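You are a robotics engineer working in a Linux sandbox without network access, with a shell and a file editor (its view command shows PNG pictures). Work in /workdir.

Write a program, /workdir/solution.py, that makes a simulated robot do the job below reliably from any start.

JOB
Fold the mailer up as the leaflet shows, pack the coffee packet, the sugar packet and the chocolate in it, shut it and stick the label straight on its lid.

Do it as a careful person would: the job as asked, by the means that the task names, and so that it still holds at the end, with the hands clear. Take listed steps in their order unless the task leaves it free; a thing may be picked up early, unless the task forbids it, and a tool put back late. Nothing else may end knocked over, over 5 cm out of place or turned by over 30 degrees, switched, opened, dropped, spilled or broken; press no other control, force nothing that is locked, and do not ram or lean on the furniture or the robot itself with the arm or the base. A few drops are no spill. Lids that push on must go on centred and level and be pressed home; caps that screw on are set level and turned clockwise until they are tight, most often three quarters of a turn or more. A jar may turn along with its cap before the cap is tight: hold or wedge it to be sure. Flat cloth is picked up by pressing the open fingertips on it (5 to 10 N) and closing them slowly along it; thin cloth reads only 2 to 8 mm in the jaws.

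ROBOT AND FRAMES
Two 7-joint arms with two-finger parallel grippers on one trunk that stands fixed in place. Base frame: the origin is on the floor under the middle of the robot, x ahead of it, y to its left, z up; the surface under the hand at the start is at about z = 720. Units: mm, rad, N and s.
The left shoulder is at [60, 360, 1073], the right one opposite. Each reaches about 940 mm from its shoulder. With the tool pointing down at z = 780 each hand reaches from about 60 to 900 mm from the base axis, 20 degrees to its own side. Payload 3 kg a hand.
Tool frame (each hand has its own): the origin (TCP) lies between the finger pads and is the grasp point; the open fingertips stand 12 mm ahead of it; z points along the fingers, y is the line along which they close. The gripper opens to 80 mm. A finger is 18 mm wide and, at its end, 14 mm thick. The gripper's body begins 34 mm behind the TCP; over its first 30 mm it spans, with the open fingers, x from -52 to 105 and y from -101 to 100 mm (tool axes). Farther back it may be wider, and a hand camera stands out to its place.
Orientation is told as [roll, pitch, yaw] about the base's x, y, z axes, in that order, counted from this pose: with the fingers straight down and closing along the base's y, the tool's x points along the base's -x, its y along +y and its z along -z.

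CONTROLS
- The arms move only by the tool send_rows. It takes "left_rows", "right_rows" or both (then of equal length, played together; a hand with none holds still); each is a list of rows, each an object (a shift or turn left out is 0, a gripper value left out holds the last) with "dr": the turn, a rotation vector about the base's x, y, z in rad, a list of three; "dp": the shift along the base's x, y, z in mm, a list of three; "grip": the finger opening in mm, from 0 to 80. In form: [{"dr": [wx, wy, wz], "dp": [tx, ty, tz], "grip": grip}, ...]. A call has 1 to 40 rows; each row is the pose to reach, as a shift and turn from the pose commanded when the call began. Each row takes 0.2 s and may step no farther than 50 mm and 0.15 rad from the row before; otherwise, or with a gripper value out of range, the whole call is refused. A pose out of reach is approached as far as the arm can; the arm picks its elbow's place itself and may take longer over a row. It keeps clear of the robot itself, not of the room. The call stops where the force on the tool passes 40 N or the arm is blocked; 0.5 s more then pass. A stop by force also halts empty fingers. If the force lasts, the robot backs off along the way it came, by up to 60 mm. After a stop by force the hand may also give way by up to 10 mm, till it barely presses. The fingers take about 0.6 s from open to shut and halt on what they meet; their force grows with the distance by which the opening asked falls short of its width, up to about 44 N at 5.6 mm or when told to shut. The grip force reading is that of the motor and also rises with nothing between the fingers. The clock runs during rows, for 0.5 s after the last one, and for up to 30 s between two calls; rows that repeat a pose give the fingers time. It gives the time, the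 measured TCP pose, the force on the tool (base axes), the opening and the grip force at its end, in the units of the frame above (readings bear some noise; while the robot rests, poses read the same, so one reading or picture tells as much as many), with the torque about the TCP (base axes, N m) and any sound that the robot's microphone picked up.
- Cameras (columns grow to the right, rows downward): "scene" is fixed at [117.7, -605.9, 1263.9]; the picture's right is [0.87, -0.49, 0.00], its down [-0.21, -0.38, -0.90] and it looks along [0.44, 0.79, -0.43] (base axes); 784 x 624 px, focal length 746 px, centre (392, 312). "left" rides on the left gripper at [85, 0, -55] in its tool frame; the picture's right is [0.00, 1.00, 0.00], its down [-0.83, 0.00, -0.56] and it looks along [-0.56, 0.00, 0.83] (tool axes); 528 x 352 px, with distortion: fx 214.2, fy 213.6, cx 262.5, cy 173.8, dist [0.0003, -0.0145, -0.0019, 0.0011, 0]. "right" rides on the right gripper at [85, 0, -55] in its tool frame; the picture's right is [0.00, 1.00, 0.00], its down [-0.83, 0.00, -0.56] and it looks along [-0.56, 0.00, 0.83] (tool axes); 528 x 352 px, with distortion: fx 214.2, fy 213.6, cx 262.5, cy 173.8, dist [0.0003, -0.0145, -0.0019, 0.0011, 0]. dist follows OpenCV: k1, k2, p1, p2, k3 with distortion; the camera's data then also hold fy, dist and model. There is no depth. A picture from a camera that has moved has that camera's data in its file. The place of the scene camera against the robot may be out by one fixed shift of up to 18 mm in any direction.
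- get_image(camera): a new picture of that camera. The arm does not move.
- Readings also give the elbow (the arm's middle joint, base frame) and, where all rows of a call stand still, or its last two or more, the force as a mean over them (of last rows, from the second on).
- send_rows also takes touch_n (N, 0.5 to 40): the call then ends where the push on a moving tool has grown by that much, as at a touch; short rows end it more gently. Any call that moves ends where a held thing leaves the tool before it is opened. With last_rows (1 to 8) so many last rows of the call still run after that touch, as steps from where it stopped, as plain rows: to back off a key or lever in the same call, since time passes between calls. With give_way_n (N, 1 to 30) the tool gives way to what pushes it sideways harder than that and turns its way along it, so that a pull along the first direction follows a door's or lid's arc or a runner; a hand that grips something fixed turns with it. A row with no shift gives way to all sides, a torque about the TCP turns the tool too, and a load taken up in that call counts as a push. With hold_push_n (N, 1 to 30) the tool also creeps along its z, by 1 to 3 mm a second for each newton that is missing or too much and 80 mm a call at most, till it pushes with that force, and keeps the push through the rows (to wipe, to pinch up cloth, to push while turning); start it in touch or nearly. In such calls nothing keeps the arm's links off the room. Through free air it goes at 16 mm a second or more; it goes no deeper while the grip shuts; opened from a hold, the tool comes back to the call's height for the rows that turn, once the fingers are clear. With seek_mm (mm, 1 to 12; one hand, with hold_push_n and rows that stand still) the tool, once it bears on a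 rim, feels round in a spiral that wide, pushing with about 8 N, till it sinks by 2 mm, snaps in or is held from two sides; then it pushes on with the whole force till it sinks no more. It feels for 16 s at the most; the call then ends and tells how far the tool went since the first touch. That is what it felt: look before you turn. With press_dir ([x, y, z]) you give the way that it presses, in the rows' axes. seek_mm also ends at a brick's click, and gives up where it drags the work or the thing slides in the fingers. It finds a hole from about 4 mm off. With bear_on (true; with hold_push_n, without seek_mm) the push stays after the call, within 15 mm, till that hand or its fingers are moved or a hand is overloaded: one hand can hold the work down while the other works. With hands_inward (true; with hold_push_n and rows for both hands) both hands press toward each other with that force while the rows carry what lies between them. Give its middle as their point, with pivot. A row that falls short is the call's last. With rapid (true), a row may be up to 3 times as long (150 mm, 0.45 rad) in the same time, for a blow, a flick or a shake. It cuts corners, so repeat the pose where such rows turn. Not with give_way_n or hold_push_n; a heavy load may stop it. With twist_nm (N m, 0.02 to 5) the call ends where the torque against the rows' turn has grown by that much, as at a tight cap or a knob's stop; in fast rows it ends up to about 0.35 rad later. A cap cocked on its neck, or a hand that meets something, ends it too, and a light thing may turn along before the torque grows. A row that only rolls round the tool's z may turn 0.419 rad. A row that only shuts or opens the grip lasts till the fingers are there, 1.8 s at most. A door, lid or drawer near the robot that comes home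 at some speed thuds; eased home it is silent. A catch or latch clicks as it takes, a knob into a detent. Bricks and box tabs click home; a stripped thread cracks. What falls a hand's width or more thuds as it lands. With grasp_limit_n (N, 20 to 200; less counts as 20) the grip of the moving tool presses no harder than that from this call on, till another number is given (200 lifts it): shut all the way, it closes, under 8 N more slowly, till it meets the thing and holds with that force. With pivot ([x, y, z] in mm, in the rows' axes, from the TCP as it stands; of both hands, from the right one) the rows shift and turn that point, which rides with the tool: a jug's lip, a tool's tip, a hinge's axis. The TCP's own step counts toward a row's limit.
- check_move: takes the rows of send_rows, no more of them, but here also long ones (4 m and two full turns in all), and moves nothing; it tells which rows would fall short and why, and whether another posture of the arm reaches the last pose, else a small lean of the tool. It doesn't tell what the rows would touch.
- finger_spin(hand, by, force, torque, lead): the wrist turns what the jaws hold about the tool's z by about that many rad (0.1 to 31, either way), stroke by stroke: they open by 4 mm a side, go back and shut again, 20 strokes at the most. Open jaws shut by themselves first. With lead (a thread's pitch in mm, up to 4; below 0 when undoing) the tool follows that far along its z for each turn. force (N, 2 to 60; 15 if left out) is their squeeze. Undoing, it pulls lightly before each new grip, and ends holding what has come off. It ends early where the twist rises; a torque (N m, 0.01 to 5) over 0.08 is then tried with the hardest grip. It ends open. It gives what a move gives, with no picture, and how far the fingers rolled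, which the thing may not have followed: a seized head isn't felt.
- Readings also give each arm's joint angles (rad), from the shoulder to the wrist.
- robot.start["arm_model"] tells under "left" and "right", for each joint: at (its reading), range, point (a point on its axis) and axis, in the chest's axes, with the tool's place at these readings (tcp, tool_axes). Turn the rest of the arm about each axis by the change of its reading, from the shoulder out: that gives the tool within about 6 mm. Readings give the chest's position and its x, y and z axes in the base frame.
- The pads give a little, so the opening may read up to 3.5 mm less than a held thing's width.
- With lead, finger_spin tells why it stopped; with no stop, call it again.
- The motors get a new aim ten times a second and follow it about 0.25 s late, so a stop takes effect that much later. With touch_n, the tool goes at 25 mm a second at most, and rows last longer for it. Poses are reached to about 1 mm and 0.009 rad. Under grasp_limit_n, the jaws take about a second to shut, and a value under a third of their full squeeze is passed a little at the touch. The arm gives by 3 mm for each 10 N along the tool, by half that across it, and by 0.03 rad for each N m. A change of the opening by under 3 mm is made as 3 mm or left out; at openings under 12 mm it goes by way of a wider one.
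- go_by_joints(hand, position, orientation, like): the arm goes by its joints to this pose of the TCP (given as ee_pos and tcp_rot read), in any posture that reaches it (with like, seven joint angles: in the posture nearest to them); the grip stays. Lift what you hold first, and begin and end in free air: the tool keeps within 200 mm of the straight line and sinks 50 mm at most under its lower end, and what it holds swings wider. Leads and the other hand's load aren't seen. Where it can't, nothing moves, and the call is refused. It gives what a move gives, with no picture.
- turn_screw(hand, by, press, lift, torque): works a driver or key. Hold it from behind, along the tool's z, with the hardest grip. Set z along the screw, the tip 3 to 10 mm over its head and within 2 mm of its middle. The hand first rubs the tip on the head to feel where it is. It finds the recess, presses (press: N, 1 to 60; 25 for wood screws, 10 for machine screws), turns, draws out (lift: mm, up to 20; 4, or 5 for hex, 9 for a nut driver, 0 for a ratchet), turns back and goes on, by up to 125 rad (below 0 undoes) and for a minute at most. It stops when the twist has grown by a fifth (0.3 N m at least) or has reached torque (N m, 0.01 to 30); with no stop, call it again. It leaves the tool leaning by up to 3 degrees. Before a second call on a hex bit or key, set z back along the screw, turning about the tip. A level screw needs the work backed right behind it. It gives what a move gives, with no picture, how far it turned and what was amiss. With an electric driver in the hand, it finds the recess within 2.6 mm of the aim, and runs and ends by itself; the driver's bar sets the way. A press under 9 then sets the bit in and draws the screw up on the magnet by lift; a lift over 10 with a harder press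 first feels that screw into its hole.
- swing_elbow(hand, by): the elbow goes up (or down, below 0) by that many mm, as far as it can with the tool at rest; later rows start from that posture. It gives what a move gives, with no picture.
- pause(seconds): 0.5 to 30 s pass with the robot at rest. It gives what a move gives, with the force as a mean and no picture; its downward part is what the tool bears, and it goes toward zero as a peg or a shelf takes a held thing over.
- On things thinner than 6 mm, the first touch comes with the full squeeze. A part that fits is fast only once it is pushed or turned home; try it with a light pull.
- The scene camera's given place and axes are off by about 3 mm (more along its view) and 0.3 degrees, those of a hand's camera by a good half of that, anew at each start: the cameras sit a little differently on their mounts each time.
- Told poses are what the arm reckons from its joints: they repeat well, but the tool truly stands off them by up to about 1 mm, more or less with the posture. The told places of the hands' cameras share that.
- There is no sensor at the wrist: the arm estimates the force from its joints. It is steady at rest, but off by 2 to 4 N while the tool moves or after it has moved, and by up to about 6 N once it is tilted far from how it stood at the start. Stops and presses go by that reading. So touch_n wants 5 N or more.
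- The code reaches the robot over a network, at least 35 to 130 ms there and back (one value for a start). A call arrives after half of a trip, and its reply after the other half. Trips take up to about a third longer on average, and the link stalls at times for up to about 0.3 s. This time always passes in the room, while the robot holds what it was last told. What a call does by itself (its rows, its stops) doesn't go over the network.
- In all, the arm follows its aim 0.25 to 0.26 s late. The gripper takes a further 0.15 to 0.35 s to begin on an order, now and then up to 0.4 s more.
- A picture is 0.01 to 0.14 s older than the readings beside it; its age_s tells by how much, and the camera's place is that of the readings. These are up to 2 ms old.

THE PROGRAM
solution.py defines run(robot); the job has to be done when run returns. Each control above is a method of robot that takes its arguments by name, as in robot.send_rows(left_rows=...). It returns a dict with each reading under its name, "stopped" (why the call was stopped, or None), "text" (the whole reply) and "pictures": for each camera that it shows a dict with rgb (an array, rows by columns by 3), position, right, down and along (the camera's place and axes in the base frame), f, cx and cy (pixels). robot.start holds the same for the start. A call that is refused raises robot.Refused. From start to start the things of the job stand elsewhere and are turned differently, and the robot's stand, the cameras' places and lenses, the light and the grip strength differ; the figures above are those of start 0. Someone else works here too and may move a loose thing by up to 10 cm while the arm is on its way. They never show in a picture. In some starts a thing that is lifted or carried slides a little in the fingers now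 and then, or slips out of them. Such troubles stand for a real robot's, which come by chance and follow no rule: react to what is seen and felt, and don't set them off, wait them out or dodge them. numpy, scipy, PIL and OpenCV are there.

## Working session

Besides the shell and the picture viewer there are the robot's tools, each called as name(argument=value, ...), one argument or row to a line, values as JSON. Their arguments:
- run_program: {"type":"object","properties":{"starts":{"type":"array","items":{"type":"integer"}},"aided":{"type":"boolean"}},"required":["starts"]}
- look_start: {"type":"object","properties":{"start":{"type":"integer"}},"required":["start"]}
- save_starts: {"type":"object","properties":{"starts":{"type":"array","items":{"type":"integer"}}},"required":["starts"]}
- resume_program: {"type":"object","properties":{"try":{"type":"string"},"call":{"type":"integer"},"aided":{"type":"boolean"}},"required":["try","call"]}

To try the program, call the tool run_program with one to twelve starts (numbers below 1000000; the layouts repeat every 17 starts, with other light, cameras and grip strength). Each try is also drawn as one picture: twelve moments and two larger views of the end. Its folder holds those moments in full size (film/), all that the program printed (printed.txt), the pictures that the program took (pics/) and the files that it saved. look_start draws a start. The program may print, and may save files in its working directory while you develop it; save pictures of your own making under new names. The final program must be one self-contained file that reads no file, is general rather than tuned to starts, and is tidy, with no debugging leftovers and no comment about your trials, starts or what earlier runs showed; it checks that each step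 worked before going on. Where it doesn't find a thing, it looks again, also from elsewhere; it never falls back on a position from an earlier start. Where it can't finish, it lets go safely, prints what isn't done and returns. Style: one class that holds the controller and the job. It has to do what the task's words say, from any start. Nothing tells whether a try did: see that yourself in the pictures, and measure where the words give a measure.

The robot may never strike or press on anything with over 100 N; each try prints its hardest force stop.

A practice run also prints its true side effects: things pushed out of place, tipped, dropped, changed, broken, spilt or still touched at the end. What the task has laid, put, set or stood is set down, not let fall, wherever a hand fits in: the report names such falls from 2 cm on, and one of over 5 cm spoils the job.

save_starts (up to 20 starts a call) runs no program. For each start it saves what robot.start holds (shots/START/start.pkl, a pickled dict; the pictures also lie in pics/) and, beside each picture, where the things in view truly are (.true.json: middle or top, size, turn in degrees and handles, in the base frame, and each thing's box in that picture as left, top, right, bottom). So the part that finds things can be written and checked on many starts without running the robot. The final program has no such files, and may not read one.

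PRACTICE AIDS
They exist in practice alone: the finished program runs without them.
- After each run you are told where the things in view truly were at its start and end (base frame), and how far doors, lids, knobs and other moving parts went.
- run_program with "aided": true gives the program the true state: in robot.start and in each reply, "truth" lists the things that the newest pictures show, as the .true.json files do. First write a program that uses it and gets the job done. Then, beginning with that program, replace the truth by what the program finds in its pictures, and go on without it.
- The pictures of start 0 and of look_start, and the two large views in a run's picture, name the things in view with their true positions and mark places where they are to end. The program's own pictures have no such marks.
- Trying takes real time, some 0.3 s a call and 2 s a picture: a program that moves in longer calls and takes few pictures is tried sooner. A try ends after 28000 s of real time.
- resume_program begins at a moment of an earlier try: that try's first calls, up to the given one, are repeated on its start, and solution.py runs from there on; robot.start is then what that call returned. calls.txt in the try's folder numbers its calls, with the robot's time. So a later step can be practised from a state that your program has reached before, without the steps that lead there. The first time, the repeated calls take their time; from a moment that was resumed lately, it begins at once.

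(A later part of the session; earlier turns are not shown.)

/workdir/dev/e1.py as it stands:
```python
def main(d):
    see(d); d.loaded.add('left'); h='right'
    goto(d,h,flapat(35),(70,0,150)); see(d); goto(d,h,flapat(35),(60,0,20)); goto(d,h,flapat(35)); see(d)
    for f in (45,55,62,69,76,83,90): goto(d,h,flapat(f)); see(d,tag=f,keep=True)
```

resume_program(
  try="049_start7",
  call=238,
  aided=true,
)

```text
start 7: the program ran to its end; ended at 351 s after 40 calls; force stops 0; side effects: parcel front is still touched; parcel right inner is still touched; picture: runs/050_start7/film.png
truly, at the start (base frame, mm): mailer middle [485.0, -36.0, 721.0], turned -91.0 degrees; coffee packet middle [521.0, 327.0, 738.0], turned -94.0 degrees; mailer inside top [489.0, -36.0, 723.0], turned -91.0 degrees; sugar packet middle [608.0, 315.0, 737.0], turned -99.0 degrees; chocolate middle [695.0, 304.0, 736.0], turned -95.0 degrees; label middle [667.0, -465.0, 795.0], turned -89.0 degrees; order board middle [615.0, 315.0, 735.0], turned -97.0 degrees; mailer right outer wall middle [482.0, -181.0, 721.0], turned to 0.0 degrees (shut 90.0, open 0.0); mailer left inner wall middle [490.0, 188.0, 721.0], turned to 0.0 degrees (shut 90.0, open 0.0); mailer right wall top middle [481.0, -221.0, 721.0], turned to 0.0 degrees (shut 90.0, open 0.0); mailer right back ear middle [587.0, -175.0, 721.0], turned to 0.0 degrees (shut 90.0, open 0.0); mailer left wall top middle [490.0, 149.0, 721.0], turned to 0.0 degrees (shut 90.0, open 0.0); mailer right inner wall middle [480.0, -260.0, 721.0], turned to 0.0 degrees (shut 90.0, open 0.0); mailer right front ear middle [378.0, -170.0, 721.0], turned to -0.0 degrees (shut 90.0, open 0.0); mailer back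 wall middle [591.0, -38.0, 721.0], turned to -0.0 degrees (shut 90.0, open 0.0); mailer left outer wall middle [489.0, 109.0, 721.0], turned to 0.0 degrees (shut 90.0, open 0.0)
truly, at the end (base frame, mm): mailer middle [445.0, -28.0, 721.0], turned -89.0 degrees; coffee packet middle [521.0, 327.0, 738.0], turned -94.0 degrees; mailer inside top [449.0, -28.0, 723.0], turned -89.0 degrees; sugar packet middle [608.0, 315.0, 737.0], turned -99.0 degrees; chocolate middle [695.0, 304.0, 736.0], turned -95.0 degrees; label middle [667.0, -465.0, 795.0], turned -89.0 degrees; mailer right inner wall middle [448.0, -139.0, 837.0], turned to 2.5 degrees (shut 90.0, open 0.0); mailer left front ear middle [405.0, 78.0, 757.0], turned to 85.0 degrees (shut 90.0, open 0.0); mailer right wall top middle [448.0, -143.0, 798.0], turned to 8.9 degrees (shut 90.0, open 0.0); mailer front wall middle [376.0, -30.0, 758.0], turned to 89.2 degrees (shut 90.0, open 0.0); mailer right front ear middle [409.0, -135.0, 757.0], turned to 89.2 degrees (shut 90.0, open 0.0); mailer right outer wall middle [448.0, -140.0, 758.0], turned to 84.6 degrees (shut 90.0, open 0.0); mailer left outer wall middle [442.0, 117.0, 722.0], turned to 0.5 degrees (shut 90.0, open 0.0); mailer right back ear middle [492.0, -133.0, 762.0], turned to 88.3 degrees (shut 90.0, open 0.0); mailer left back ear middle [488.0, 84.0, 762.0], turned to 78.4 degrees (shut 90.0, open 0.0); mailer right lid wing middle [541.0, -151.0, 861.0], turned to 3.0 degrees (shut 90.0, open 0.0)
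truly, parts that move: mailer right outer wall turns from 90 (shut) to 0 (open) degrees: 0 at the start, 0 to 90.3 on the way, 84.6 at the end; mailer left inner wall turns from 90 (shut) to 0 (open) degrees: 0 at the start, 0 to 0 on the way, -0 at the end; mailer right wall top turns from 90 (shut) to 0 (open) degrees: 0 at the start, -0.1 to 14.1 on the way, 8.9 at the end; mailer right back ear turns from 90 (shut) to 0 (open) degrees: 0 at the start, -49.5 to 130.5 on the way, 88.3 at the end; mailer left wall top turns from 90 (shut) to 0 (open) degrees: 0 at the start, 0 to 0.1 on the way, 0.1 at the end; mailer right inner wall turns from 90 (shut) to 0 (open) degrees: 0 at the start, 0 to 8.4 on the way, 2.5 at the end; mailer right front ear turns from 90 (shut) to 0 (open) degrees: -0 at the start, -0 to 144.7 on the way, 89.2 at the end; mailer back wall turns from 90 (shut) to 0 (open) degrees: -0 at the start, -1.3 to 153.3 on the way, 79.4 at the end
 t339 [445.  -29.6 719.9] [  0.3  -0.2 -88.9] front=89 back=92 fearR=86 bearR=88 outerR=44 fearL=85 bearL=78 wingL=7
 t340 [445.1 -29.5 719.9] [  0.4  -0.2 -88.8] front=89 back=92 fearR=86 bearR=88 outerR~44 fearL=85 bearL=78 wingL=7 topR=7 innerR=3
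 t343 [445.  -30.  720.1] [  0.3  -0.2 -89. ] front=89 back=92 fearR=86 bearR=88 outerR=44 fearL=85 bearL=78 wingL=7 topR=7 innerR=3
45 t345 [445.  -30.  720.1] [  0.3  -0.2 -89. ] front=89 back=92 fearR=86 bearR=88 outerR=44 fearL=85 bearL=78 wingL=7 topR=7 innerR=3
55 t346 [445.  -30.  719.9] [  0.3  -0.2 -89. ] front=89 back=92 fearR=86 bearR=88 outerR=51 fearL=85 bearL=78 wingL=7 topR=7 innerR=3
62 t347 [445.  -30.  720.1] [  0.3  -0.2 -89. ] front=89 back=92 fearR=87 bearR=89 outerR=58 fearL=85 bearL=78 wingL=7 topR=7 innerR=3
69 t348 [445.8 -29.6 720.3] [ -0.   -0.2 -88.7] front=89 back=92 fearR=88 bearR=89 outerR=65 fearL=85 bearL=78 wingL~7 topR=6
76 t349 [445.  -28.  719.9] [  0.3  -0.2 -89. ] front=89 back=79 fearR=88 bearR=85 wingR=3 outerR=72 fearL=85 bearL=78 wingL~7 topR=8 innerR=2
83 t350 [445.2 -28.5 719.9] [  0.3  -0.2 -88.7] front=89 back=79 fearR=89 bearR=87 wingR=3 outerR=78 fearL=85 bearL=78 wingL~7 topR=8 innerR=2
90 t351 [445.2 -28.5 720.1] [  0.3  -0.2 -88.7] front=89 back=79 fearR=89 bearR=88 wingR=3 outerR=85 fearL=85 bearL=78 wingL~7 topR=9 innerR=2
```

```bash
cd /workdir; ls; ls dev runs | tail -80; cat dev/mk.sh; cat dev/base.py
```

```text
dev
pics
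runs
shots
solution.py
start0
view
dev:
base.py
cam.py
clr.py
e024.py
e1.py
geo.py
kin.py
lib.py
log1.pkl
mk.sh
model.py
mont.py
opt.py
opt1.py
opt2.py
s1.py
s2.py
s3.py
s4.py
t1.py
t2.py
t3.py
tail.sh

runs:
002_start0
003_start0
004_start0
005_start7
006_start7
007_start7
008_start7
009_start7
010_start7
011_start7
012_start7
013_start7
014_start7
015_start7
016_start7
017_start7
018_start7
019_start7
020_start7
021_start7
022_start3
022_start4
022_start5
023_start4
024_start7
025_start7
026_start7
027_start7
028_start7
029_start7
030_start7
031_start7
032_start7
033_start7
034_start7
035_start7
036_start7
037_start7
038_start7
039_start7
040_start7
041_start7
042_start7
043_start7
044_start7
045_start7
046_start7
047_start7
048_start7
049_start7
050_start7
#!/bin/bash
cd /workdir; cat dev/base.py dev/geo.py dev/clr.py dev/s[0-9].py dev/e1.py > solution.py
cat >> solution.py <<'F'
def run(robot):
    d = Dev(robot)
    try: main(d)
    except Abort: see(d,tag='aborted',keep=True)
F
python -c "import ast;ast.parse(open('solution.py').read())"
import numpy as np, cv2, pickle
from scipy.spatial.transform import Rotation as Rot
R0 = np.diag([-1.0, 1.0, -1.0])
np.set_printoptions(suppress=True, linewidth=200, precision=1)
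def unit(v):
    v = np.asarray(v, float); return v / np.linalg.norm(v)
def rpy(r): return Rot.from_euler('xyz', r).as_matrix() @ R0
def axes(z, x):
    z = unit(z); x = np.asarray(x, float); x = unit(x - z * (x @ z))
    return np.c_[x, np.cross(z, x), z]
class Abort(Exception): pass
HULL = np.array([(x, y, z) for b in [((-32,32),(-102,102),(-100,-34)),((-55,-32),(-20,20),(-82,-46)),((75,116),(-17,17),(-82,-48)),((-54,54),(-54,54),(-265,-160))] for x in b[0] for y in b[1] for z in b[2]], float)
class Dev:
    low = False
    def __init__(s, robot):
        s.r = robot; s.last = robot.start; s.cmd = {}; s.loaded = set()
        for h in ('left', 'right'): s.cmd[h] = s.pose(h)
    def pose(s, h):
        return np.array(s.last[h + '_ee_pos'], float), rpy(s.last[h + '_tcp_rot'])
    def send(s, paths, **kw):
        # paths: hand -> list of (p,R,grip)
        if len(paths) == 1:
            (h, path), = paths.items()
            full = []; prev = s.cmd[h]
            for q in path: full += s.line(prev, q[:2], q[2], 48, 0.148)[:-1] + [q]; prev = q
            paths = {h: full}
            for o in s.loaded - {h}: paths[o] = [(*s.cmd[o], None)]
        n = max(len(v) for v in paths.values())
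        for h, path in paths.items():
            g = s.last[h + '_gripper_width']; prev = s.cmd[h][0]
            for p, R, gg in path:
                g = g if gg is None else gg
                body = (HULL @ R.T + p)[:, 2].min() - 720; tip = (np.array([(x, y * (g / 2 + 14), 12.2) for x in (-9, 9) for y in (-1, 1)]) @ R.T + p)[:, 2].min() - 720
                if body < 2 or (tip < 2 and np.linalg.norm(p - prev) > 3.3 and 'touch_n' not in kw and 'hold_push_n' not in kw and not s.low):
                    print('GUARD', h, p, 'body %.1f tip %.1f' % (body, tip)); raise Abort
                prev = p
        for i in range(0, n, 40):
            a = {}
            for h, path in paths.items():
                path = list(path) + [path[-1]] * (n - len(path))
                p0, r0 = s.cmd[h]; rows = []
                for p, R, g in path[i:i + 40]:
                    row = {'dp': [float(v) for v in p - p0], 'dr': [float(v) for v in Rot.from_matrix(R @ r0.T).as_rotvec()]}
                    if g is not None: row['grip'] = float(g)
                    rows.append(row)
                a[h + '_rows'] = rows
            s.last = s.r.send_rows(**a, **kw)
            short = [l for l in s.last['text'].split('\n') if 'out of reach' in l]
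            for l in s.last['text'].split('\n'):
                if 'sound' in l or 'heard' in l or 'click' in l: print('SOUND', l[:120])
            for h, path in paths.items():
                path = list(path) + [path[-1]] * (n - len(path))
                s.cmd[h] = path[i:i + 40][-1][:2]
                p, R = s.pose(h)
                if ((s.last['stopped'] or short) and len(set(id(q[0]) for q in path)) > 1) or h not in s.loaded: s.cmd[h] = (p, R)
            if short: print('SHORT', short[0][:260])
            if s.last['stopped'] and 'as much as' not in s.last['stopped']: print('STOP', s.last['stopped'][:300]); raise Abort
            if s.last['stopped'] or short: break
        return s.last
    def line(s, a, b, g=None, step=45, turn=0.14):
        rv = Rot.from_matrix(b[1] @ a[1].T).as_rotvec(); d = np.asarray(b[0], float) - a[0]
        n = max(1, int(np.ceil(max(np.linalg.norm(d) / step, np.linalg.norm(rv) / turn))))
        return [(a[0] + d * k / n, Rot.from_rotvec(rv * k / n).as_matrix() @ a[1], g) for k in range(1, n + 1)]
    def split(s, h, R):
        z = R[:, 2]; ax = np.cross([0, 0, -1], z); n = np.linalg.norm(ax)
        lean = ax / max(n, 1e-9) * np.arctan2(n, -z[2])
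        Q = Rot.from_rotvec(-lean).as_matrix() @ R @ R0; yaw = np.arctan2(Q[1, 0], Q[0, 0])
        mid = np.radians(90 if h == 'right' else 10)
        return lean, mid + (yaw - mid + np.pi) % (2 * np.pi) - np.pi
    def way(s, h, a, b, g=None, step=45, turn=0.14):
        (l0, y0), (l1, y1) = s.split(h, a[1]), s.split(h, b[1]); d = np.asarray(b[0], float) - a[0]
        n = max(1, int(np.ceil(max(np.linalg.norm(d) / step, np.hypot(np.linalg.norm(l1 - l0), y1 - y0) / turn * 1.02))))
        while True:
            P = [(a[0] + d * t, Rot.from_rotvec(l0 + (l1 - l0) * t).as_matrix() @ Rot.from_euler('z', y0 + (y1 - y0) * t).as_matrix() @ R0, g) for t in np.arange(n + 1) / n]
            if max(Rot.from_matrix(u[1] @ v[1].T).magnitude() for u, v in zip(P, P[1:])) <= turn + 0.005: return P[1:]
            n += 1
    def go(s, h, p, R=None, g=None, step=45, turn=0.14, **kw):
        R = s.cmd[h][1] if R is None else R
        return s.send({h: s.way(h, s.cmd[h], (np.array(p, float), R), g, step, turn)}, **kw)
    def pic(s, c):
        r = s.r.get_image(camera=c); s.lastpic = r
        return r['pictures'][c] if 'pictures' in r else r
    def camgo(s, h, campos, along, right):
        along = unit(along); right = unit(np.array(right) - along * (along @ np.array(right))); down = np.cross(along, right)
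        C = np.c_[right, down, along]; T = np.array([[0, 1, 0], [-.8263, 0, -.5633], [-.5633, 0, .8263]]).T
        R = Rot.from_matrix(C @ T.T).as_matrix()
        return s.go(h, np.array(campos) - R @ np.array([85, 0, -55.]), R)
    # ---- mailer frame helpers (aided)
    def truth(s, cams=('scene',), show=True):
        T = {}
        for c in cams:
            s.pic(c)
            for t in s.lastpic['truth']: T[t['name']] = t
        if show:
            print('  T', {n.replace('mailer ', ''): t['now'] for n, t in T.items() if 'now' in t and abs(t['now']) > 0.4}, (T['mailer']['centre'], T['mailer']['yaw'], T['mailer']['tilt']) if 'mailer' in T else None)
        return T
    def setframe(s, c, yaw):
        s.c = np.array([c[0], c[1], 720.]); s.M = Rot.from_euler('z', yaw, degrees=True).as_matrix()
    def W(s, p): return s.c + s.M @ np.array(p, float)
    def WR(s, z, x): return s.M @ axes(z, x)
    def rep(s, h, tag=''):
        p, R = s.pose(h)
        print(tag, h, 't', s.last['time'], 'p', s.M.T @ (p - s.c), 'F', s.M.T @ np.array(s.last[h + '_contact_force']), 'w', s.last[h + '_gripper_width'], 'q', ' '.join('%.1f' % v for v in s.last[h + '_joint angles']))
    def mgo(s, h, p, R=None, **kw):
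        return s.go(h, s.W(p), R, **kw)
    def go2(s, L, Rr, step=45, turn=0.14, hold=0, **kw):
        tg = {'left': L, 'right': Rr}; n = 1
        for h in tg:
            t = tg[h]; tg[h] = (s.W(t[0]), s.cmd[h][1] if len(t) < 2 or t[1] is None else t[1], t[2] if len(t) > 2 else None)
            n = max(n, len(s.line(s.cmd[h], tg[h][:2], None, step, turn)))
        paths = {}
        for h in tg:
            a = s.cmd[h]; b = tg[h]; rv = Rot.from_matrix(b[1] @ a[1].T).as_rotvec()
            paths[h] = [(a[0] + (b[0] - a[0]) * k / n, Rot.from_rotvec(rv * k / n).as_matrix() @ a[1], b[2]) for k in list(range(1, n + 1)) + [n] * hold]
        return s.send(paths, **kw)
    def loc(s, h): return s.M.T @ (s.pose(h)[0] - s.c)
```

```bash
cd /workdir; cat dev/geo.py dev/clr.py
```

```text
# ---- mailer model (mailer frame: X right, Y toward the lid, z up from the table)
def mirror(half): return half + [(-x, y) for x, y in half[::-1]]
PANELS = {
    'base': (None, None, None, mirror([(108.3, -69), (108.3, 69)])),
    'front': ('base', (0, -69), (0, -1), mirror([(105, -69), (105, -141.5), (10, -141.5), (7, -134.5), (0.1, -131.5)])),
    'back': ('base', (0, 69), (0, 1), mirror([(105, 69), (105, 142)])),
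    'lid': ('back', (0, 142), (0, 1), mirror([(96.7, 142), (96.7, 276.6)])),
    'tuck': ('lid', (0, 276.6), (0, 1), mirror([(91.5, 276.6), (91.5, 328), (78, 342)])),
}
for _s, _n in ((1, 'R'), (-1, 'L')):
    for _name, _par, _x, _poly in (
            ('fear', 'front', 105, [(105, -72), (169, -72), (169, -124), (145, -137), (105, -139)]),
            ('bear', 'back', 105, [(105, 72), (169, 72), (169, 124), (145, 137), (105, 139)]),
            ('wing', 'lid', 96.7, [(96.7, 145), (120, 152), (140, 171), (159, 200), (159, 246), (96.7, 269)]),
            ('outer', 'base', 108.3, [(108.3, -69), (181.2, -69), (181.2, 69), (108.3, 69)]),
            ('top', 'outer' + _n, 181.2, [(181.2, -65.5), (188.1, -65.5), (188.1, 65.5), (181.2, 65.5)]),
            ('inner', 'top' + _n, 188.1, [(188.1, -65.5), (259, -63), (259, 63), (188.1, 65.5)])):
        PANELS[_name + _n] = (_par, (_s * _x, 0), (_s, 0), [(_s * x, y) for x, y in _poly])
def frames(ang):
    """panel -> (R, t) mapping flat coordinates (X, Y, off mid-plane) into the mailer frame"""
    F = {'base': (np.eye(3), np.array([0, 0, 1.5]))}
    for n, (par, piv, out, _) in PANELS.items():
        if par:
            Q = Rot.from_rotvec(np.cross([*out, 0], [0, 0, 1]) * np.radians(ang.get(n, 0))).as_matrix()
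            piv = np.array([*piv, 0.]); R, t = F[par]
            F[n] = (R @ Q, R @ (piv - Q @ piv) + t)
    return F
def spot(ang, panel, p):
    R, t = frames(ang)[panel]; return R @ np.array(p, float) + t
TN = {'front': 'front wall', 'back': 'back wall', 'lid': 'lid', 'tuck': 'tuck flap'}
for _n, _w in (('R', 'right'), ('L', 'left')):
    for _a, _b in (('fear', 'front ear'), ('bear', 'back ear'), ('wing', 'lid wing'), ('outer', 'outer wall'), ('top', 'wall top'), ('inner', 'inner wall')):
        TN[_a + _n] = _w + ' ' + _b
def rot(axis, deg): return Rot.from_rotvec(unit(axis) * np.radians(deg)).as_matrix()
EX, EY, EZ = np.eye(3)
def proj(p, P):
    P = np.atleast_2d(P) - p['position']; z = P @ p['along']; x = P @ p['right'] / z; y = P @ p['down'] / z
    if 'dist' in p:
        k1, k2, p1, p2, k3 = p['dist']; r2 = x * x + y * y; g = 1 + k1 * r2 + k2 * r2 * r2 + k3 * r2 ** 3
        x, y = x * g + 2 * p1 * x * y + p2 * (r2 + 2 * x * x), y * g + p1 * (r2 + 2 * y * y) + 2 * p2 * x * y
    return np.c_[p['f'] * x + p['cx'], p.get('fy', p['f']) * y + p['cy']]
def table_edge(p, ys):
    xs = np.arange(150, 460, 1.0); X, Y = np.meshgrid(xs, ys)
    uv = proj(p, np.c_[X.ravel(), Y.ravel(), np.full(X.size, 720.)]).astype(np.float32).reshape(*X.shape, 2)
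    im = cv2.remap(p['rgb'], uv[..., 0], uv[..., 1], cv2.INTER_LINEAR).astype(float) + 3
    f = np.median(np.log(im[..., 1] / im[..., 2]), 0); g = np.convolve(f, [1] * 8 + [-1] * 8, 'valid')
    return xs[np.argmax(g) + 8] - 0.5
def locate(d, cams=('left', 'right')):
    T = d.truth(cams, False); A = []; B = []
    for k, (x, y) in {'front': (0, -105.25), 'back': (0, 105.5), 'outerL': (-144.7, 0), 'outerR': (144.7, 0)}.items():
        t = T.get('mailer ' + TN[k])
        if t: A.append({'front': (0, -69), 'back': (0, 69), 'outerL': (-108.3, 0), 'outerR': (108.3, 0)}[k]); B.append(t['pivot'][:2])
    A.append((0, 0)); B.append(T['mailer']['centre'][:2]); A = np.array(A); B = np.array(B)
    a = A - A.mean(0); b = B - B.mean(0); yaw = np.arctan2((a[:, 0] * b[:, 1] - a[:, 1] * b[:, 0]).sum(), (a * b).sum())
    if len(A) < 3: yaw = np.radians(T['mailer']['yaw'])
    d.yaw = np.degrees(yaw); d.setframe(B.mean(0) - rot(EZ, d.yaw)[:2, :2] @ A.mean(0), d.yaw)
    d.ang = {**getattr(d, 'ang', {}), **{k: T['mailer ' + n]['now'] for k, n in TN.items() if 'mailer ' + n in T}}
    print('  at', d.c[:2], '%.1f' % d.yaw, 'z', T['mailer']['centre'][2], 'tilt', T['mailer']['tilt'], {k: v for k, v in d.ang.items() if abs(v) > 1.5 and 'mailer ' + TN[k] in T})
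    return T
def drag(d, goal, gyaw):
    for it in range(5):
        e = np.array([goal[0], goal[1], 720]) - d.c; ey = gyaw - d.yaw
        if np.linalg.norm(e) < 4 and abs(ey) < 1.2: return
        pts = {'left': np.array([-140, 30, 0.]), 'right': np.array([140, 30, 0.])}
        RL, RR = d.WR([0, 0, -1], [-1, 0, 0]), d.WR([0, 0, -1], [1, 0, 0])
        d.go2((pts['left'] + [0, 0, 80], RL, 0), (pts['right'] + [0, 0, 80], RR, 0))
        d.go2((pts['left'] + [0, 0, 28],), (pts['right'] + [0, 0, 28],))
        d.go2((pts['left'] + [0, 0, 16.5],), (pts['right'] + [0, 0, 16.5],), step=3)
        d.send({h: [(*d.cmd[h], None)] * 4 for h in pts}, hold_push_n=14, press_dir=[0, 0, -1])
        mv = {h: (np.array([goal[0], goal[1], 720]) + rot(EZ, gyaw) @ pts[h] - d.W(pts[h])) * 1.45 for h in pts}
        k = min(1, 70 / max(np.linalg.norm(v) for v in mv.values())); n = int(max(np.linalg.norm(v) for v in mv.values()) * k / 6) + 1
        for h in pts: d.cmd[h] = d.pose(h)
        d.send({h: [(d.cmd[h][0] + mv[h] * k * i / n, d.cmd[h][1], None) for i in range(1, n + 1)] for h in pts}, hold_push_n=14, press_dir=[0, 0, -1])
        for h in pts: d.cmd[h] = d.pose(h)
        d.go2((pts['left'] + [0, 0, 130],), (pts['right'] + [0, 0, 130],))
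        locate(d)
PIV = {'front': ((0, -69), (-1, 0)), 'back': ((0, 69), (1, 0)), 'outerL': ((-108.3, 0), (0, 1)), 'outerR': ((108.3, 0), (0, -1))}
def see(d, cams=('scene', 'left', 'right'), tag='', keep=False):
    """aided: full pose and angles"""
    T = d.truth(cams, False); A = []; B = []
    for k, (p, ax) in PIV.items():
        t = T.get('mailer ' + TN[k])
        if t:
            for s in (-40, 40): A.append(np.array([*p, 1.5]) + s * np.array([*ax, 0])); B.append(np.array(t['pivot']) + s * np.array(t['axis']))
    if 'mailer' in T: A.append([0, 0, 1.5]); B.append(T['mailer']['centre'])
    d.ang = {**getattr(d, 'ang', {}), **{k: T['mailer ' + n]['now'] for k, n in TN.items() if 'mailer ' + n in T}}
    if len(A) >= 3:
        A = np.array(A, float); B = np.array(B, float)
        Q = Rot.align_vectors(B - B.mean(0), A - A.mean(0))[0].as_matrix(); t = B.mean(0) - Q @ A.mean(0)
        d.full = (Q, t); e = Rot.from_matrix(Q).as_euler('xyz', degrees=True)
        if not keep: d.yaw = e[2]; d.setframe(t, e[2])
        print(tag, 't%.0f' % d.last['time'], t, e, ' '.join('%s%s%.0f' % (k, '=' if 'mailer ' + TN[k] in T else '~', v) for k, v in d.ang.items() if abs(v) > 1.5))
    else: print(tag, 'no pose', d.ang)
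    return T
def force(d, h): return d.M.T @ np.array(d.last[h + '_contact_force'])
def press(d, h, p, R, g=None, n=18):
    d.loaded.discard(h)
    d.mgo(h, [p[0], p[1], 90], R, g=g); d.mgo(h, [p[0], p[1], 26]); f0 = force(d, h)[2]
    d.mgo(h, [p[0], p[1], 10], step=2, touch_n=8); d.loaded.add(h)
    for k in range(3):
        f = force(d, h)[2] - f0
        if f > n - 3: break
        d.go(h, d.cmd[h][0] - [0, 0, (n - f) / 3.0], step=2)
    print('press', force(d, h), d.loc(h), k)
def free(d, h, up=70):
    d.go(h, d.cmd[h][0] + [0, 0, up]); d.loaded.discard(h); d.cmd[h] = d.pose(h)
def wait(d, s): d.send({h: [(*d.cmd[h], None)] * int(s * 5) for h in d.cmd})
# clearance model of a hand against the mailer panels (mailer frame)
def _box(x, y, z, st=5):
    g = [np.linspace(a, b, max(2, int((b - a) / st) + 1)) for a, b in (x, y, z)]
    P = np.stack(np.meshgrid(*g, indexing='ij'), -1); m = np.ones(P.shape[:3], bool); m[1:-1, 1:-1, 1:-1] = False
    return P[m]
def _cyl(r, z, st=8):
    a = np.arange(0, 2 * np.pi, st / r); zz = np.arange(z[0], z[1] + 1, st)
    return np.array([(r * np.cos(t), r * np.sin(t), h) for t in a for h in zz])
HANDPARTS = {'body': _box((-32, 32), (-102, 102), (-100, -34)), 'block': _box((-55, -32), (-20, 20), (-82, -46)),
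             'cam': np.r_[_box((75, 116), (-17, 17), (-82, -48)), _box((32, 75), (-8, 8), (-80, -60))],
             'link': np.r_[_cyl(44, (-160, -100)), _cyl(56, (-265, -160))]}
def fingers(w):
    P = _box((-8.8, 8.8), (0, 14), (-34, 12.2), 2.5); P[:, 1] *= 1 + np.clip(-P[:, 2] - 8, 0, 26) / 26 * 0.85
    P[:, 1] += w / 2
    return {'f+': P, 'f-': P * [1, -1, 1]}
def polydist(Q, poly):
    poly = np.array(poly, float); a = poly; b = np.roll(poly, -1, 0); e = b - a
    d = Q[:, None, :2] - a; t = np.clip((d * e).sum(-1) / np.maximum((e * e).sum(-1), 1e-9), 0, 1)
    d2 = ((d - t[..., None] * e) ** 2).sum(-1).min(1)
    y = Q[:, 1:2]; cr = ((a[:, 1] > y) != (b[:, 1] > y)) & (Q[:, :1] < a[:, 0] + e[:, 0] * (y - a[:, 1]) / np.where(e[:, 1] == 0, 1e-9, e[:, 1]))
    d2[cr.sum(1) % 2 == 1] = 0
    return np.sqrt(d2 + Q[:, 2] ** 2) - 1.5
def handpts(p, R, w): return {k: P @ R.T + p for k, P in {**HANDPARTS, **fingers(w)}.items()}
def clear(p, R, w, ang, lim=8, T=None):
    F = frames(ang); out = []
    for k, P in handpts(np.array(p, float), R, w).items():
        if P[:, 2].min() < lim: out.append((k, 'table', round(P[:, 2].min(), 1)))
        if T is not None: P = (P - T[1]) @ T[0]
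        for n, (Q, t) in F.items():
            L = (P - t) @ Q; L = L[np.abs(L[:, 2]) < lim + 1.5]
            if len(L):
                m = polydist(L, PANELS[n][3]).min()
                if m < lim: out.append((k, n, round(m, 1)))
    return ' '.join('%s/%s:%g' % o for o in out)
def handgap(a, b):
    from scipy.spatial import cKDTree
    A = np.concatenate(list(handpts(*a).values())); B = np.concatenate(list(handpts(*b).values()))
    return cKDTree(A).query(B)[0].min()
def draw(ang, hands=(), views=((-60, 25), (-90, 0), (0, 0), (-90, 89)), T=None, c=(0, 30, 90), sc=0.75, size=400):
    ims = []
    for az, el in views:
        az, el = np.radians([az, el]); v = np.array([np.cos(az) * np.cos(el), np.sin(az) * np.cos(el), np.sin(el)])
        r = np.array([-np.sin(az), np.cos(az), 0]); u = np.cross(v, r)
        P = []; C = []
        for i, (n, (Q, t)) in enumerate(frames(ang).items()):
            poly = np.array(PANELS[n][3], float); lo, hi = poly.min(0), poly.max(0)
            G = np.stack(np.meshgrid(np.arange(lo[0], hi[0] + 1, 1.), np.arange(lo[1], hi[1] + 1, 1.), [0.]), -1).reshape(-1, 3)
            m = np.zeros((int(hi[1] - lo[1]) + 3, int(hi[0] - lo[0]) + 3), np.uint8); pl = np.round(poly - lo).astype(np.int32)
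            cv2.fillPoly(m, [pl], 1); cv2.polylines(m, [pl], True, 2, 2)
            k = m[np.round(G[:, 1] - lo[1]).astype(int), np.round(G[:, 0] - lo[0]).astype(int)]; G = G[k > 0] @ Q.T + t; k = k[k > 0]
            if T is not None: G = G @ T[0].T + T[1]
            base = np.array([(120, 170, 210), (110, 200, 140), (220, 170, 120)][1 if 'ear' in n else 2 if n[:3] in ('out', 'top', 'inn') else 0]) * (0.65 + 0.35 * abs(Q[:, 2] @ unit([.3, -.5, .8])))
            P.append(G); C.append(np.where(k[:, None] == 2, base * 0.4, base))
        for j, h in enumerate(hands):
            for k, G in handpts(np.array(h[0], float), h[1], h[2]).items():
                G = np.concatenate([G + o for o in np.eye(3) * 1.0]); P.append(G); C.append(np.tile((40, 40, 200) if k[0] == 'f' else (0, 0, 0) if k == 'cam' else [(130, 130, 130), (170, 120, 170)][j], (len(G), 1)))
        P = np.concatenate(P) - c; C = np.concatenate(C); o = np.argsort(P @ v)
        im = np.full((size, size, 3), 255, np.uint8); x = (size / 2 + sc * P[o] @ r).astype(int); y = (size / 2 - sc * P[o] @ u).astype(int)
        ok = (x >= 0) & (x < size) & (y >= 0) & (y < size); im[y[ok], x[ok]] = C[o][ok]
        if el == 0: cv2.line(im, (0, int(size / 2 + sc * c[2])), (size, int(size / 2 + sc * c[2])), (0, 0, 0))
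        ims.append(im)
    return np.hstack(ims)
```

```bash
cd /workdir; cat dev/s1.py dev/s2.py
```

```text
def under(d,th,p,X,Y,w,lid):
    a={'back':th,'lid':lid,'wingL':w}
    c=spot(a,'wingL' if X<-97 else 'lid',[X,Y,-1.5]); Q=frames(a)['lid'][0]; P=np.radians(p)
    R=Q@axes([np.cos(P),0,-np.sin(P)],[0,0,1])
    return d.W(c-R@[9,0,12]),d.M@R,0
def wingpose(d,th):
    K=[20,35,50,65,80,140]
    return under(d,th,np.interp(th,K,[20,10,-2,-22,-32,-35]),np.interp(th,K,[-126,-123,-121,-112,-107,-107]),np.interp(th,K,[236,236,236,236,225,195]),np.interp(th,K,[18,14,12,8,8,8]),np.interp(th,K,[9,12,10,7,5,8]))
def step1(d):
    locate(d,('scene',))
    d.go('left',[480,d.c[1]+200,950],axes([0,0,-1],[0,1,0])); d.go('right',[400,d.c[1]-200,950],axes([0,0,-1],[0,-1,0]))
    edge=table_edge(d.pic('right'),np.arange(-270,-200,5.)+d.c[1]); print('edge',edge)
    drag(d,(edge+141.5-50,d.c[1]),-90)
    Ye=edge-d.c[0]
    d.mgo('left',[-260,200,200],d.WR([0.8,0,-.6],[0,-1,0]))
    p,R,_=wingpose(d,20); d.go('left',p+d.M@[-70,0,90],R,0)
    RH=d.WR([0,0,-1],[0,-1,0])
    d.mgo('right',[0,-138,130],RH,g=80); d.mgo('right',[0,-138,26]); d.mgo('right',[0,-138,15-0.5*(129+Ye)],step=3)
    see(d,tag='seesaw',keep=True)
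    d.go('left',p+d.M@[-60,0,10]); d.go('left',p,step=15)
    d.mgo('right',[0,-138,30],step=3); d.mgo('right',[0,-138,90]); see(d,tag='let go',keep=True)
    press(d,'right',[0,0],d.WR([0,np.sin(.3),-np.cos(.3)],[0,-1,0]),80); see(d,tag='held')
def arc(d,a,b): d.send({'left':[wingpose(d,t) for t in np.linspace(a,b,int(abs(b-a)/5)+1)]})
def step2(d):
    a=20
    for b in (100,):
        arc(d,a,b); a=b; see(d,tag=b,keep=True)
    wait(d,10); arc(d,100,45); see(d,tag='rest')
    free(d,'right'); press(d,'right',[238,10],d.WR([0,0,-1],[1,0,0]),80); see(d,tag='held')
    arc(d,45,137); see(d,tag=137,keep=True)
    free(d,'right',120); see(d,tag='alone')
    P=lambda t: touchpose({'back':t},'back',(20,69+55),leanR(0,18,90),60)
    check(d,P(125),'press',12); goto(d,'right',P(125),(130,30,90)); goto(d,'right',P(125),(0,15,60)); goto(d,'right',P(125))
    for t in (147,152,154):
        goto(d,'right',P(t),step=2); see(d,tag=t,keep=True); print(force(d,'right'))
        if d.ang['back']>=146.5: break
    d.loaded.add('right'); hold(d,15); see(d,tag='held',keep=True); goto(d,'right',P(125),step=4); d.loaded.discard('right'); goto(d,'right',P(125),(0,15,60)); goto(d,'right',P(125),(190,0,70)); see(d,tag='alone')
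    press(d,'right',[238,10],d.WR([0,0,-1],[1,0,0]),80)
    arc(d,137,72)
    p,R=d.cmd['left']; d.go('left',p+d.M@[-120,15,60]); see(d,tag='rest')
XH=75; HH=54
def holder(tilt=0,wall=90,up=0,g=0):
    Q=rot(EX,-tilt); o=np.array([0,69,1.5])
    return o+Q@(spot({'front':wall},'front',[XH,-69-HH,0])-o)+[0,0,up],Q@rot(EX,90-wall)@leanR(10,0,0),g
def bear(d,h,n=15):
    f0=force(d,h)[2]; d.loaded.add(h)
    for k in range(5):
        f=force(d,h)[2]-f0
        if f>n-3: break
        d.go(h,d.cmd[h][0]-[0,0,min(5,(n-f)/3.0)],step=2)
    print('bear',h,force(d,h),d.loc(h),k)
def step3(d):
    # tip the blank back by its lid
    b=d.ang['back']+d.ang['lid']*0.7
    free(d,'right'); RH=d.WR([0,0,-1],[0,-1,0])
    def tip(t,r=250):
        t=np.radians(t); return d.W([-20,69+r*np.cos(t)-10.5*np.sin(t),1.5+r*np.sin(t)+12+2*np.cos(t)]),RH,0
    d.mgo('right',[330,-60,300],d.WR([0,0,-1],[1,0,0]),g=80)
    d.mgo('left',[-260,-40,290],RH,g=0); d.go('left',tip(b+15)[0])
    d.send({'left':[tip(t) for t in np.linspace(b+15,18,22)]})
    d.mgo('left',[-150,250,300]); d.mgo('left',[-300,0,300],d.WR([0,0,-1],[-1,0,0]))
def flatframe(d):
    Q,t=d.full; B=Q@[0,69,1.5]+t; d.setframe(B-d.M@[0,69,0],d.yaw); return -Rot.from_matrix(Q).as_euler('xyz',degrees=True)[0]
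def step4(d):
    see(d,tag='tipped'); tau=flatframe(d); h='right'
    om=max(tau,72); P=holder(tau,0,g=70); P=(P[0],holder(tau,om-tau)[1],70)
    goto(d,h,P,(0,0,70)); goto(d,h,P,step=15); goto(d,h,(*P[:2],0)); see(d,tag='pinched',keep=True)
    play(d,h,[holder(t,np.interp(t,[0,tau],[90,om])-t,up=np.interp(t,[0,20],[5,0])) for t in np.linspace(tau,0,18)]); see(d,tag='down',keep=True)
    d.setframe([440,d.c[1]],-90); goto(d,h,holder(up=5),step=15); goto(d,h,holder(up=-8),step=2,touch_n=6); bear(d,h); see(d,tag='set')
def swap(d,h):
    goto(d,h,holder(g=50),(60,0,110)); goto(d,h,holder(g=50),(10,0,60)); goto(d,h,holder(g=50),step=15); goto(d,h,holder())
    o=OTHER[h]; d.loaded.add(h); d.go(o,d.cmd[o][0],g=50); d.loaded.discard(o); goto(d,o,holder(g=50),(10,0,60)); goto(d,o,holder(g=50),(150,0,130)); bear(d,h); see(d,tag='swapped')
```

```bash
cd /workdir; cat dev/s3.py dev/s4.py dev/e1.py
```

```text
def mkR(az,lean,roll):
    az,lean,roll=np.radians([az,lean,roll])
    return Rot.from_rotvec(np.array([-np.sin(az),np.cos(az),0])*lean).as_matrix()@Rot.from_euler('z',roll).as_matrix()@axes([0,0,-1],[1,0,0])
def leanR(lx,ly,roll):
    # wrist displaced toward +X by lx and toward +Y by ly degrees; camera toward azimuth roll
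    return Rot.from_rotvec(np.radians([-ly,lx,0])).as_matrix()@Rot.from_euler('z',np.radians(roll)).as_matrix()@axes([0,0,-1],[1,0,0])
def mirror_pose(P,sx=1,sy=1):
    S=np.diag([sx,sy,1.]); R=S@P[1]
    if sx*sy<0: R=R*[1,-1,1]
    return S@P[0],R,P[2]
def touchpose(ang,panel,xy,R,w=0,side=0,face=-1,inside=False):
    """TCP with the fingertip (side: which finger, 0 both) on a panel's outer (face -1) or inner face"""
    ys={0:(-w/2-14,w/2+14),1:(w/2,w/2+14),-1:(-w/2-14,-w/2)}[side]
    tips=np.array([(x,y,12.2) for x in(-9,9) for y in ys])
    Q,t=frames(ang)[panel]; c=Q@[*xy,1.5*face]+t
    kk=-face*tips@R.T@Q[:,2]; wt=np.exp((kk-kk.max())/2)
    return c-R@(wt@tips/wt.sum()),R,w
def knots(K,F,f): return np.array([np.interp(f,F,k) for k in np.array(K,float).T])
def earpose(f,wall,K,which='back'):
    K=np.array(K,float); lx,ly,ro,h,r,w=knots(K[:,1:],K[:,0],f); e=which[0]+'earR'; s=1 if which=='back' else -1
    return touchpose({which:wall,e:f},e,(105+r,s*(69+h)),leanR(lx,ly,ro),w,-1 if w>0 else 0,inside=w>0)
KB1=[[-24,35,11,18,46,52,80],[40,33,-8,-28,45,52,66],[100,20,-6,-67,40,52,50]]
KB2=[[35,31,-27,-56,38,52,0],[90,10,-22,-62,47,52,0],[142,8,-8,-90,46,52,0]]
KF=[[-14,5,0,-85,43,50,0],[70,3,0,-95,46,50,0],[145,10,0,-100,48,50,0]]
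SIDE={'right':1,'left':-1}; OTHER={'right':'left','left':'right'}; SN={'right':'R','left':'L'}
def mir(h,P): return mirror_pose(P,SIDE[h])
def play(d,h,P,**kw): return d.send({h:[(d.W(p),d.M@R,g) for p,R,g in [mir(h,q) for q in P]]},**kw)
def goto(d,h,P,off=(0,0,0),**kw):
    P=mir(h,(P[0]+np.array(off),P[1],P[2])); return d.go(h,d.W(P[0]),d.M@P[1],P[2],**kw)
def check(d,P,tag='',lim=6,ang=None,h='right'): 
    c=clear(*mir(h,P),{**d.ang,**(ang or {})},lim)
    if c: print('CLR',tag,c)
    if any(float(x.split(':')[1])<0 for x in c.split() if x[0]!='f'): raise Abort
def hold(d,s):
    for k in range(int(np.ceil(s/8))): wait(d,min(8,s-8*k))
def sweep(d,h,P,a,b,st=9): play(d,h,[P(f) for f in np.linspace(a,b,int(abs(b-a)/st)+2)])
def ears(d,h):
    w=d.ang['back']; P=lambda f: earpose(f,w,KB1); back=-60*P(-24)[1][:,2]
    check(d,P(-24),'ear0',h=h)
    goto(d,h,P(-24),back+[40,0,100]); goto(d,h,P(-24),back); goto(d,h,P(-24),step=15)
    sweep(d,h,P,-24,100); hold(d,2); see(d,tag='stage1',keep=True); sweep(d,h,P,100,60); goto(d,h,P(60),-70*P(60)[1][:,2]); see(d,tag='rest')
    w=d.ang['back']; P=lambda f: earpose(f,w,KB2); back=-70*P(33)[1][:,2]; check(d,P(33),'ear1',h=h)
    goto(d,h,P(33),back); goto(d,h,P(33),step=15); sweep(d,h,P,33,142); see(d,tag='stage2',keep=True); hold(d,12); sweep(d,h,P,142,68); goto(d,h,P(68),(40,-20,80))
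    P=lambda f: earpose(f,90,KF,'front')
    goto(d,h,P(-14),(0,0,80)); goto(d,h,P(-14),step=15); sweep(d,h,P,-14,145); see(d,tag='front',keep=True); hold(d,12); sweep(d,h,P,145,70); goto(d,h,P(70),(30,0,90)); see(d,tag='ears')
def pitchR(P): P=np.radians(P); return axes([-np.cos(P),0,-np.sin(P)],[0,-1,0])
def tipat(xz,P,g,y,Y):
    """pose with the fingertip point at tool y (toward outside positive) on xz"""
    R=pitchR(P); u=np.array([np.sin(np.radians(P)),0,-np.cos(np.radians(P))])
    return np.array([xz[0],Y,xz[1]])-12.2*R[:,2]-y*u,R,g
def flapat(f,Y=-30):
    r=np.interp(f,[20,50,90],[134,128,122]); k=np.interp(f,[20,50],[15,1.5]); p=np.interp(f,[20,40],[58,50]); f=np.radians(f)
    return tipat((108.3+r*np.cos(f)+k*np.sin(f),1.5+r*np.sin(f)-k*np.cos(f)),p,0,-14,Y)
def flapup(d,h,Y=-30,tilt=30):
    o=OTHER[h]; dz=d.loc(o)[2]-HH-1.5; pre=d.cmd[o]
    play(d,o,[holder(r,up=dz) for r in np.linspace(0,tilt,8)]); see(d,tag='tilted',keep=True)
    Q,t=d.full; tip=d.M.T@(Q@[262*SIDE[h],-36,0]+t-d.c)
    P=tipat((abs(tip[0])-14,tip[2]-24),58,0,-14,Y)
    goto(d,h,P,(60,0,120)); goto(d,h,P,(40,0,5)); goto(d,h,P,step=15)
    play(d,o,[holder(r,up=dz+1) for r in np.linspace(tilt,0,8)]); bear(d,o); see(d,tag='under')
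def tuckpose(t,lid=0,s=1):
    q=spot({'back':t,'lid':lid},'tuck',[50,342,0]); return q+[0,9*s,-4],axes([0,0,-1],[0,-1,0]),0
def restore(d,h):
    P=tuckpose
    goto(d,h,P(58),(220,-120,60)); goto(d,h,P(58),(200,0,50)); goto(d,h,P(58))
    play(d,h,[P(f) for f in list(np.linspace(58,96,9))+[96]*3+[90,84,78,72]]); goto(d,h,P(72),(0,0,50)); goto(d,h,P(72),(220,-80,50)); see(d,tag='restored')
def lidback(d,h):
    P=lambda l: tuckpose(88,l,-1)
    goto(d,h,P(12),(200,-20,40)); goto(d,h,P(12),(0,-10,40)); goto(d,h,P(12)); sweep(d,h,P,12,-32,5); see(d,tag='lid',keep=True); hold(d,4); sweep(d,h,P,-32,0,5); goto(d,h,P(0),(0,0,40)); goto(d,h,P(0),(220,-40,40)); see(d,tag='lidback')
def rollover(d,h,Y=-25):
    o=OTHER[h]
    def at(psi,g):
        s=np.radians(psi); return tipat((105-42*np.sin(s)+4*np.cos(s),76+42*np.cos(s)+3*np.sin(s)),50,g,-g/2,Y)
    goto(d,h,tipat((118,115),50,0,0,Y))
    play(d,h,[at(f,np.interp(f,[10,55],[0,54])) for f in np.linspace(0,60,13)])
    for S in ([(110.5,62,P,54) for P in np.linspace(52,90,8)],[(110.5,z,90,g) for z,g in zip(np.linspace(62,36,8),np.linspace(54,42,8))],[(110.5,36,90,g) for g in np.repeat(np.arange(38,17,-4),2)]):
        play(d,h,[tipat((x,z),P,g,g/2,Y) for x,z,P,g in S]); see(d,tag='roll',keep=True); print('   ',force(d,h),force(d,o),d.last[h+'_gripper_width'])
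    P=tipat((104.9,36),90,0,0,Y); play(d,h,[P]*5); see(d,tag='shut',keep=True); print('   ',force(d,h),force(d,o),d.last[h+'_gripper_width'])
    P=(*P[:2],50); play(d,h,[P]*4); see(d,tag='open',keep=True); goto(d,h,P,(0,0,70)); goto(d,h,P,(100,0,110))
def wallR(d):
    h='right'; flapup(d,h); sweep(d,h,flapat,24,98,6); hold(d,3); sweep(d,h,flapat,98,35,6); goto(d,h,flapat(35),(70,0,30)); goto(d,h,flapat(35),(70,0,150))
    restore(d,h)
    goto(d,h,flapat(35),(70,0,150)); goto(d,h,flapat(35),(60,0,20)); goto(d,h,flapat(35)); sweep(d,h,flapat,35,88,6); see(d,tag='up',keep=True); rollover(d,h)
def wallL(d):
    h='left'; lidback(d,h); flapup(d,h); sweep(d,h,flapat,24,88,6); see(d,tag='up',keep=True); rollover(d,h)
def main(d):
    see(d); d.loaded.add('left'); h='right'
    goto(d,h,flapat(35),(70,0,150)); see(d); goto(d,h,flapat(35),(60,0,20)); goto(d,h,flapat(35)); see(d)
    for f in (45,55,62,69,76,83,90): goto(d,h,flapat(f)); see(d,tag=f,keep=True)
```

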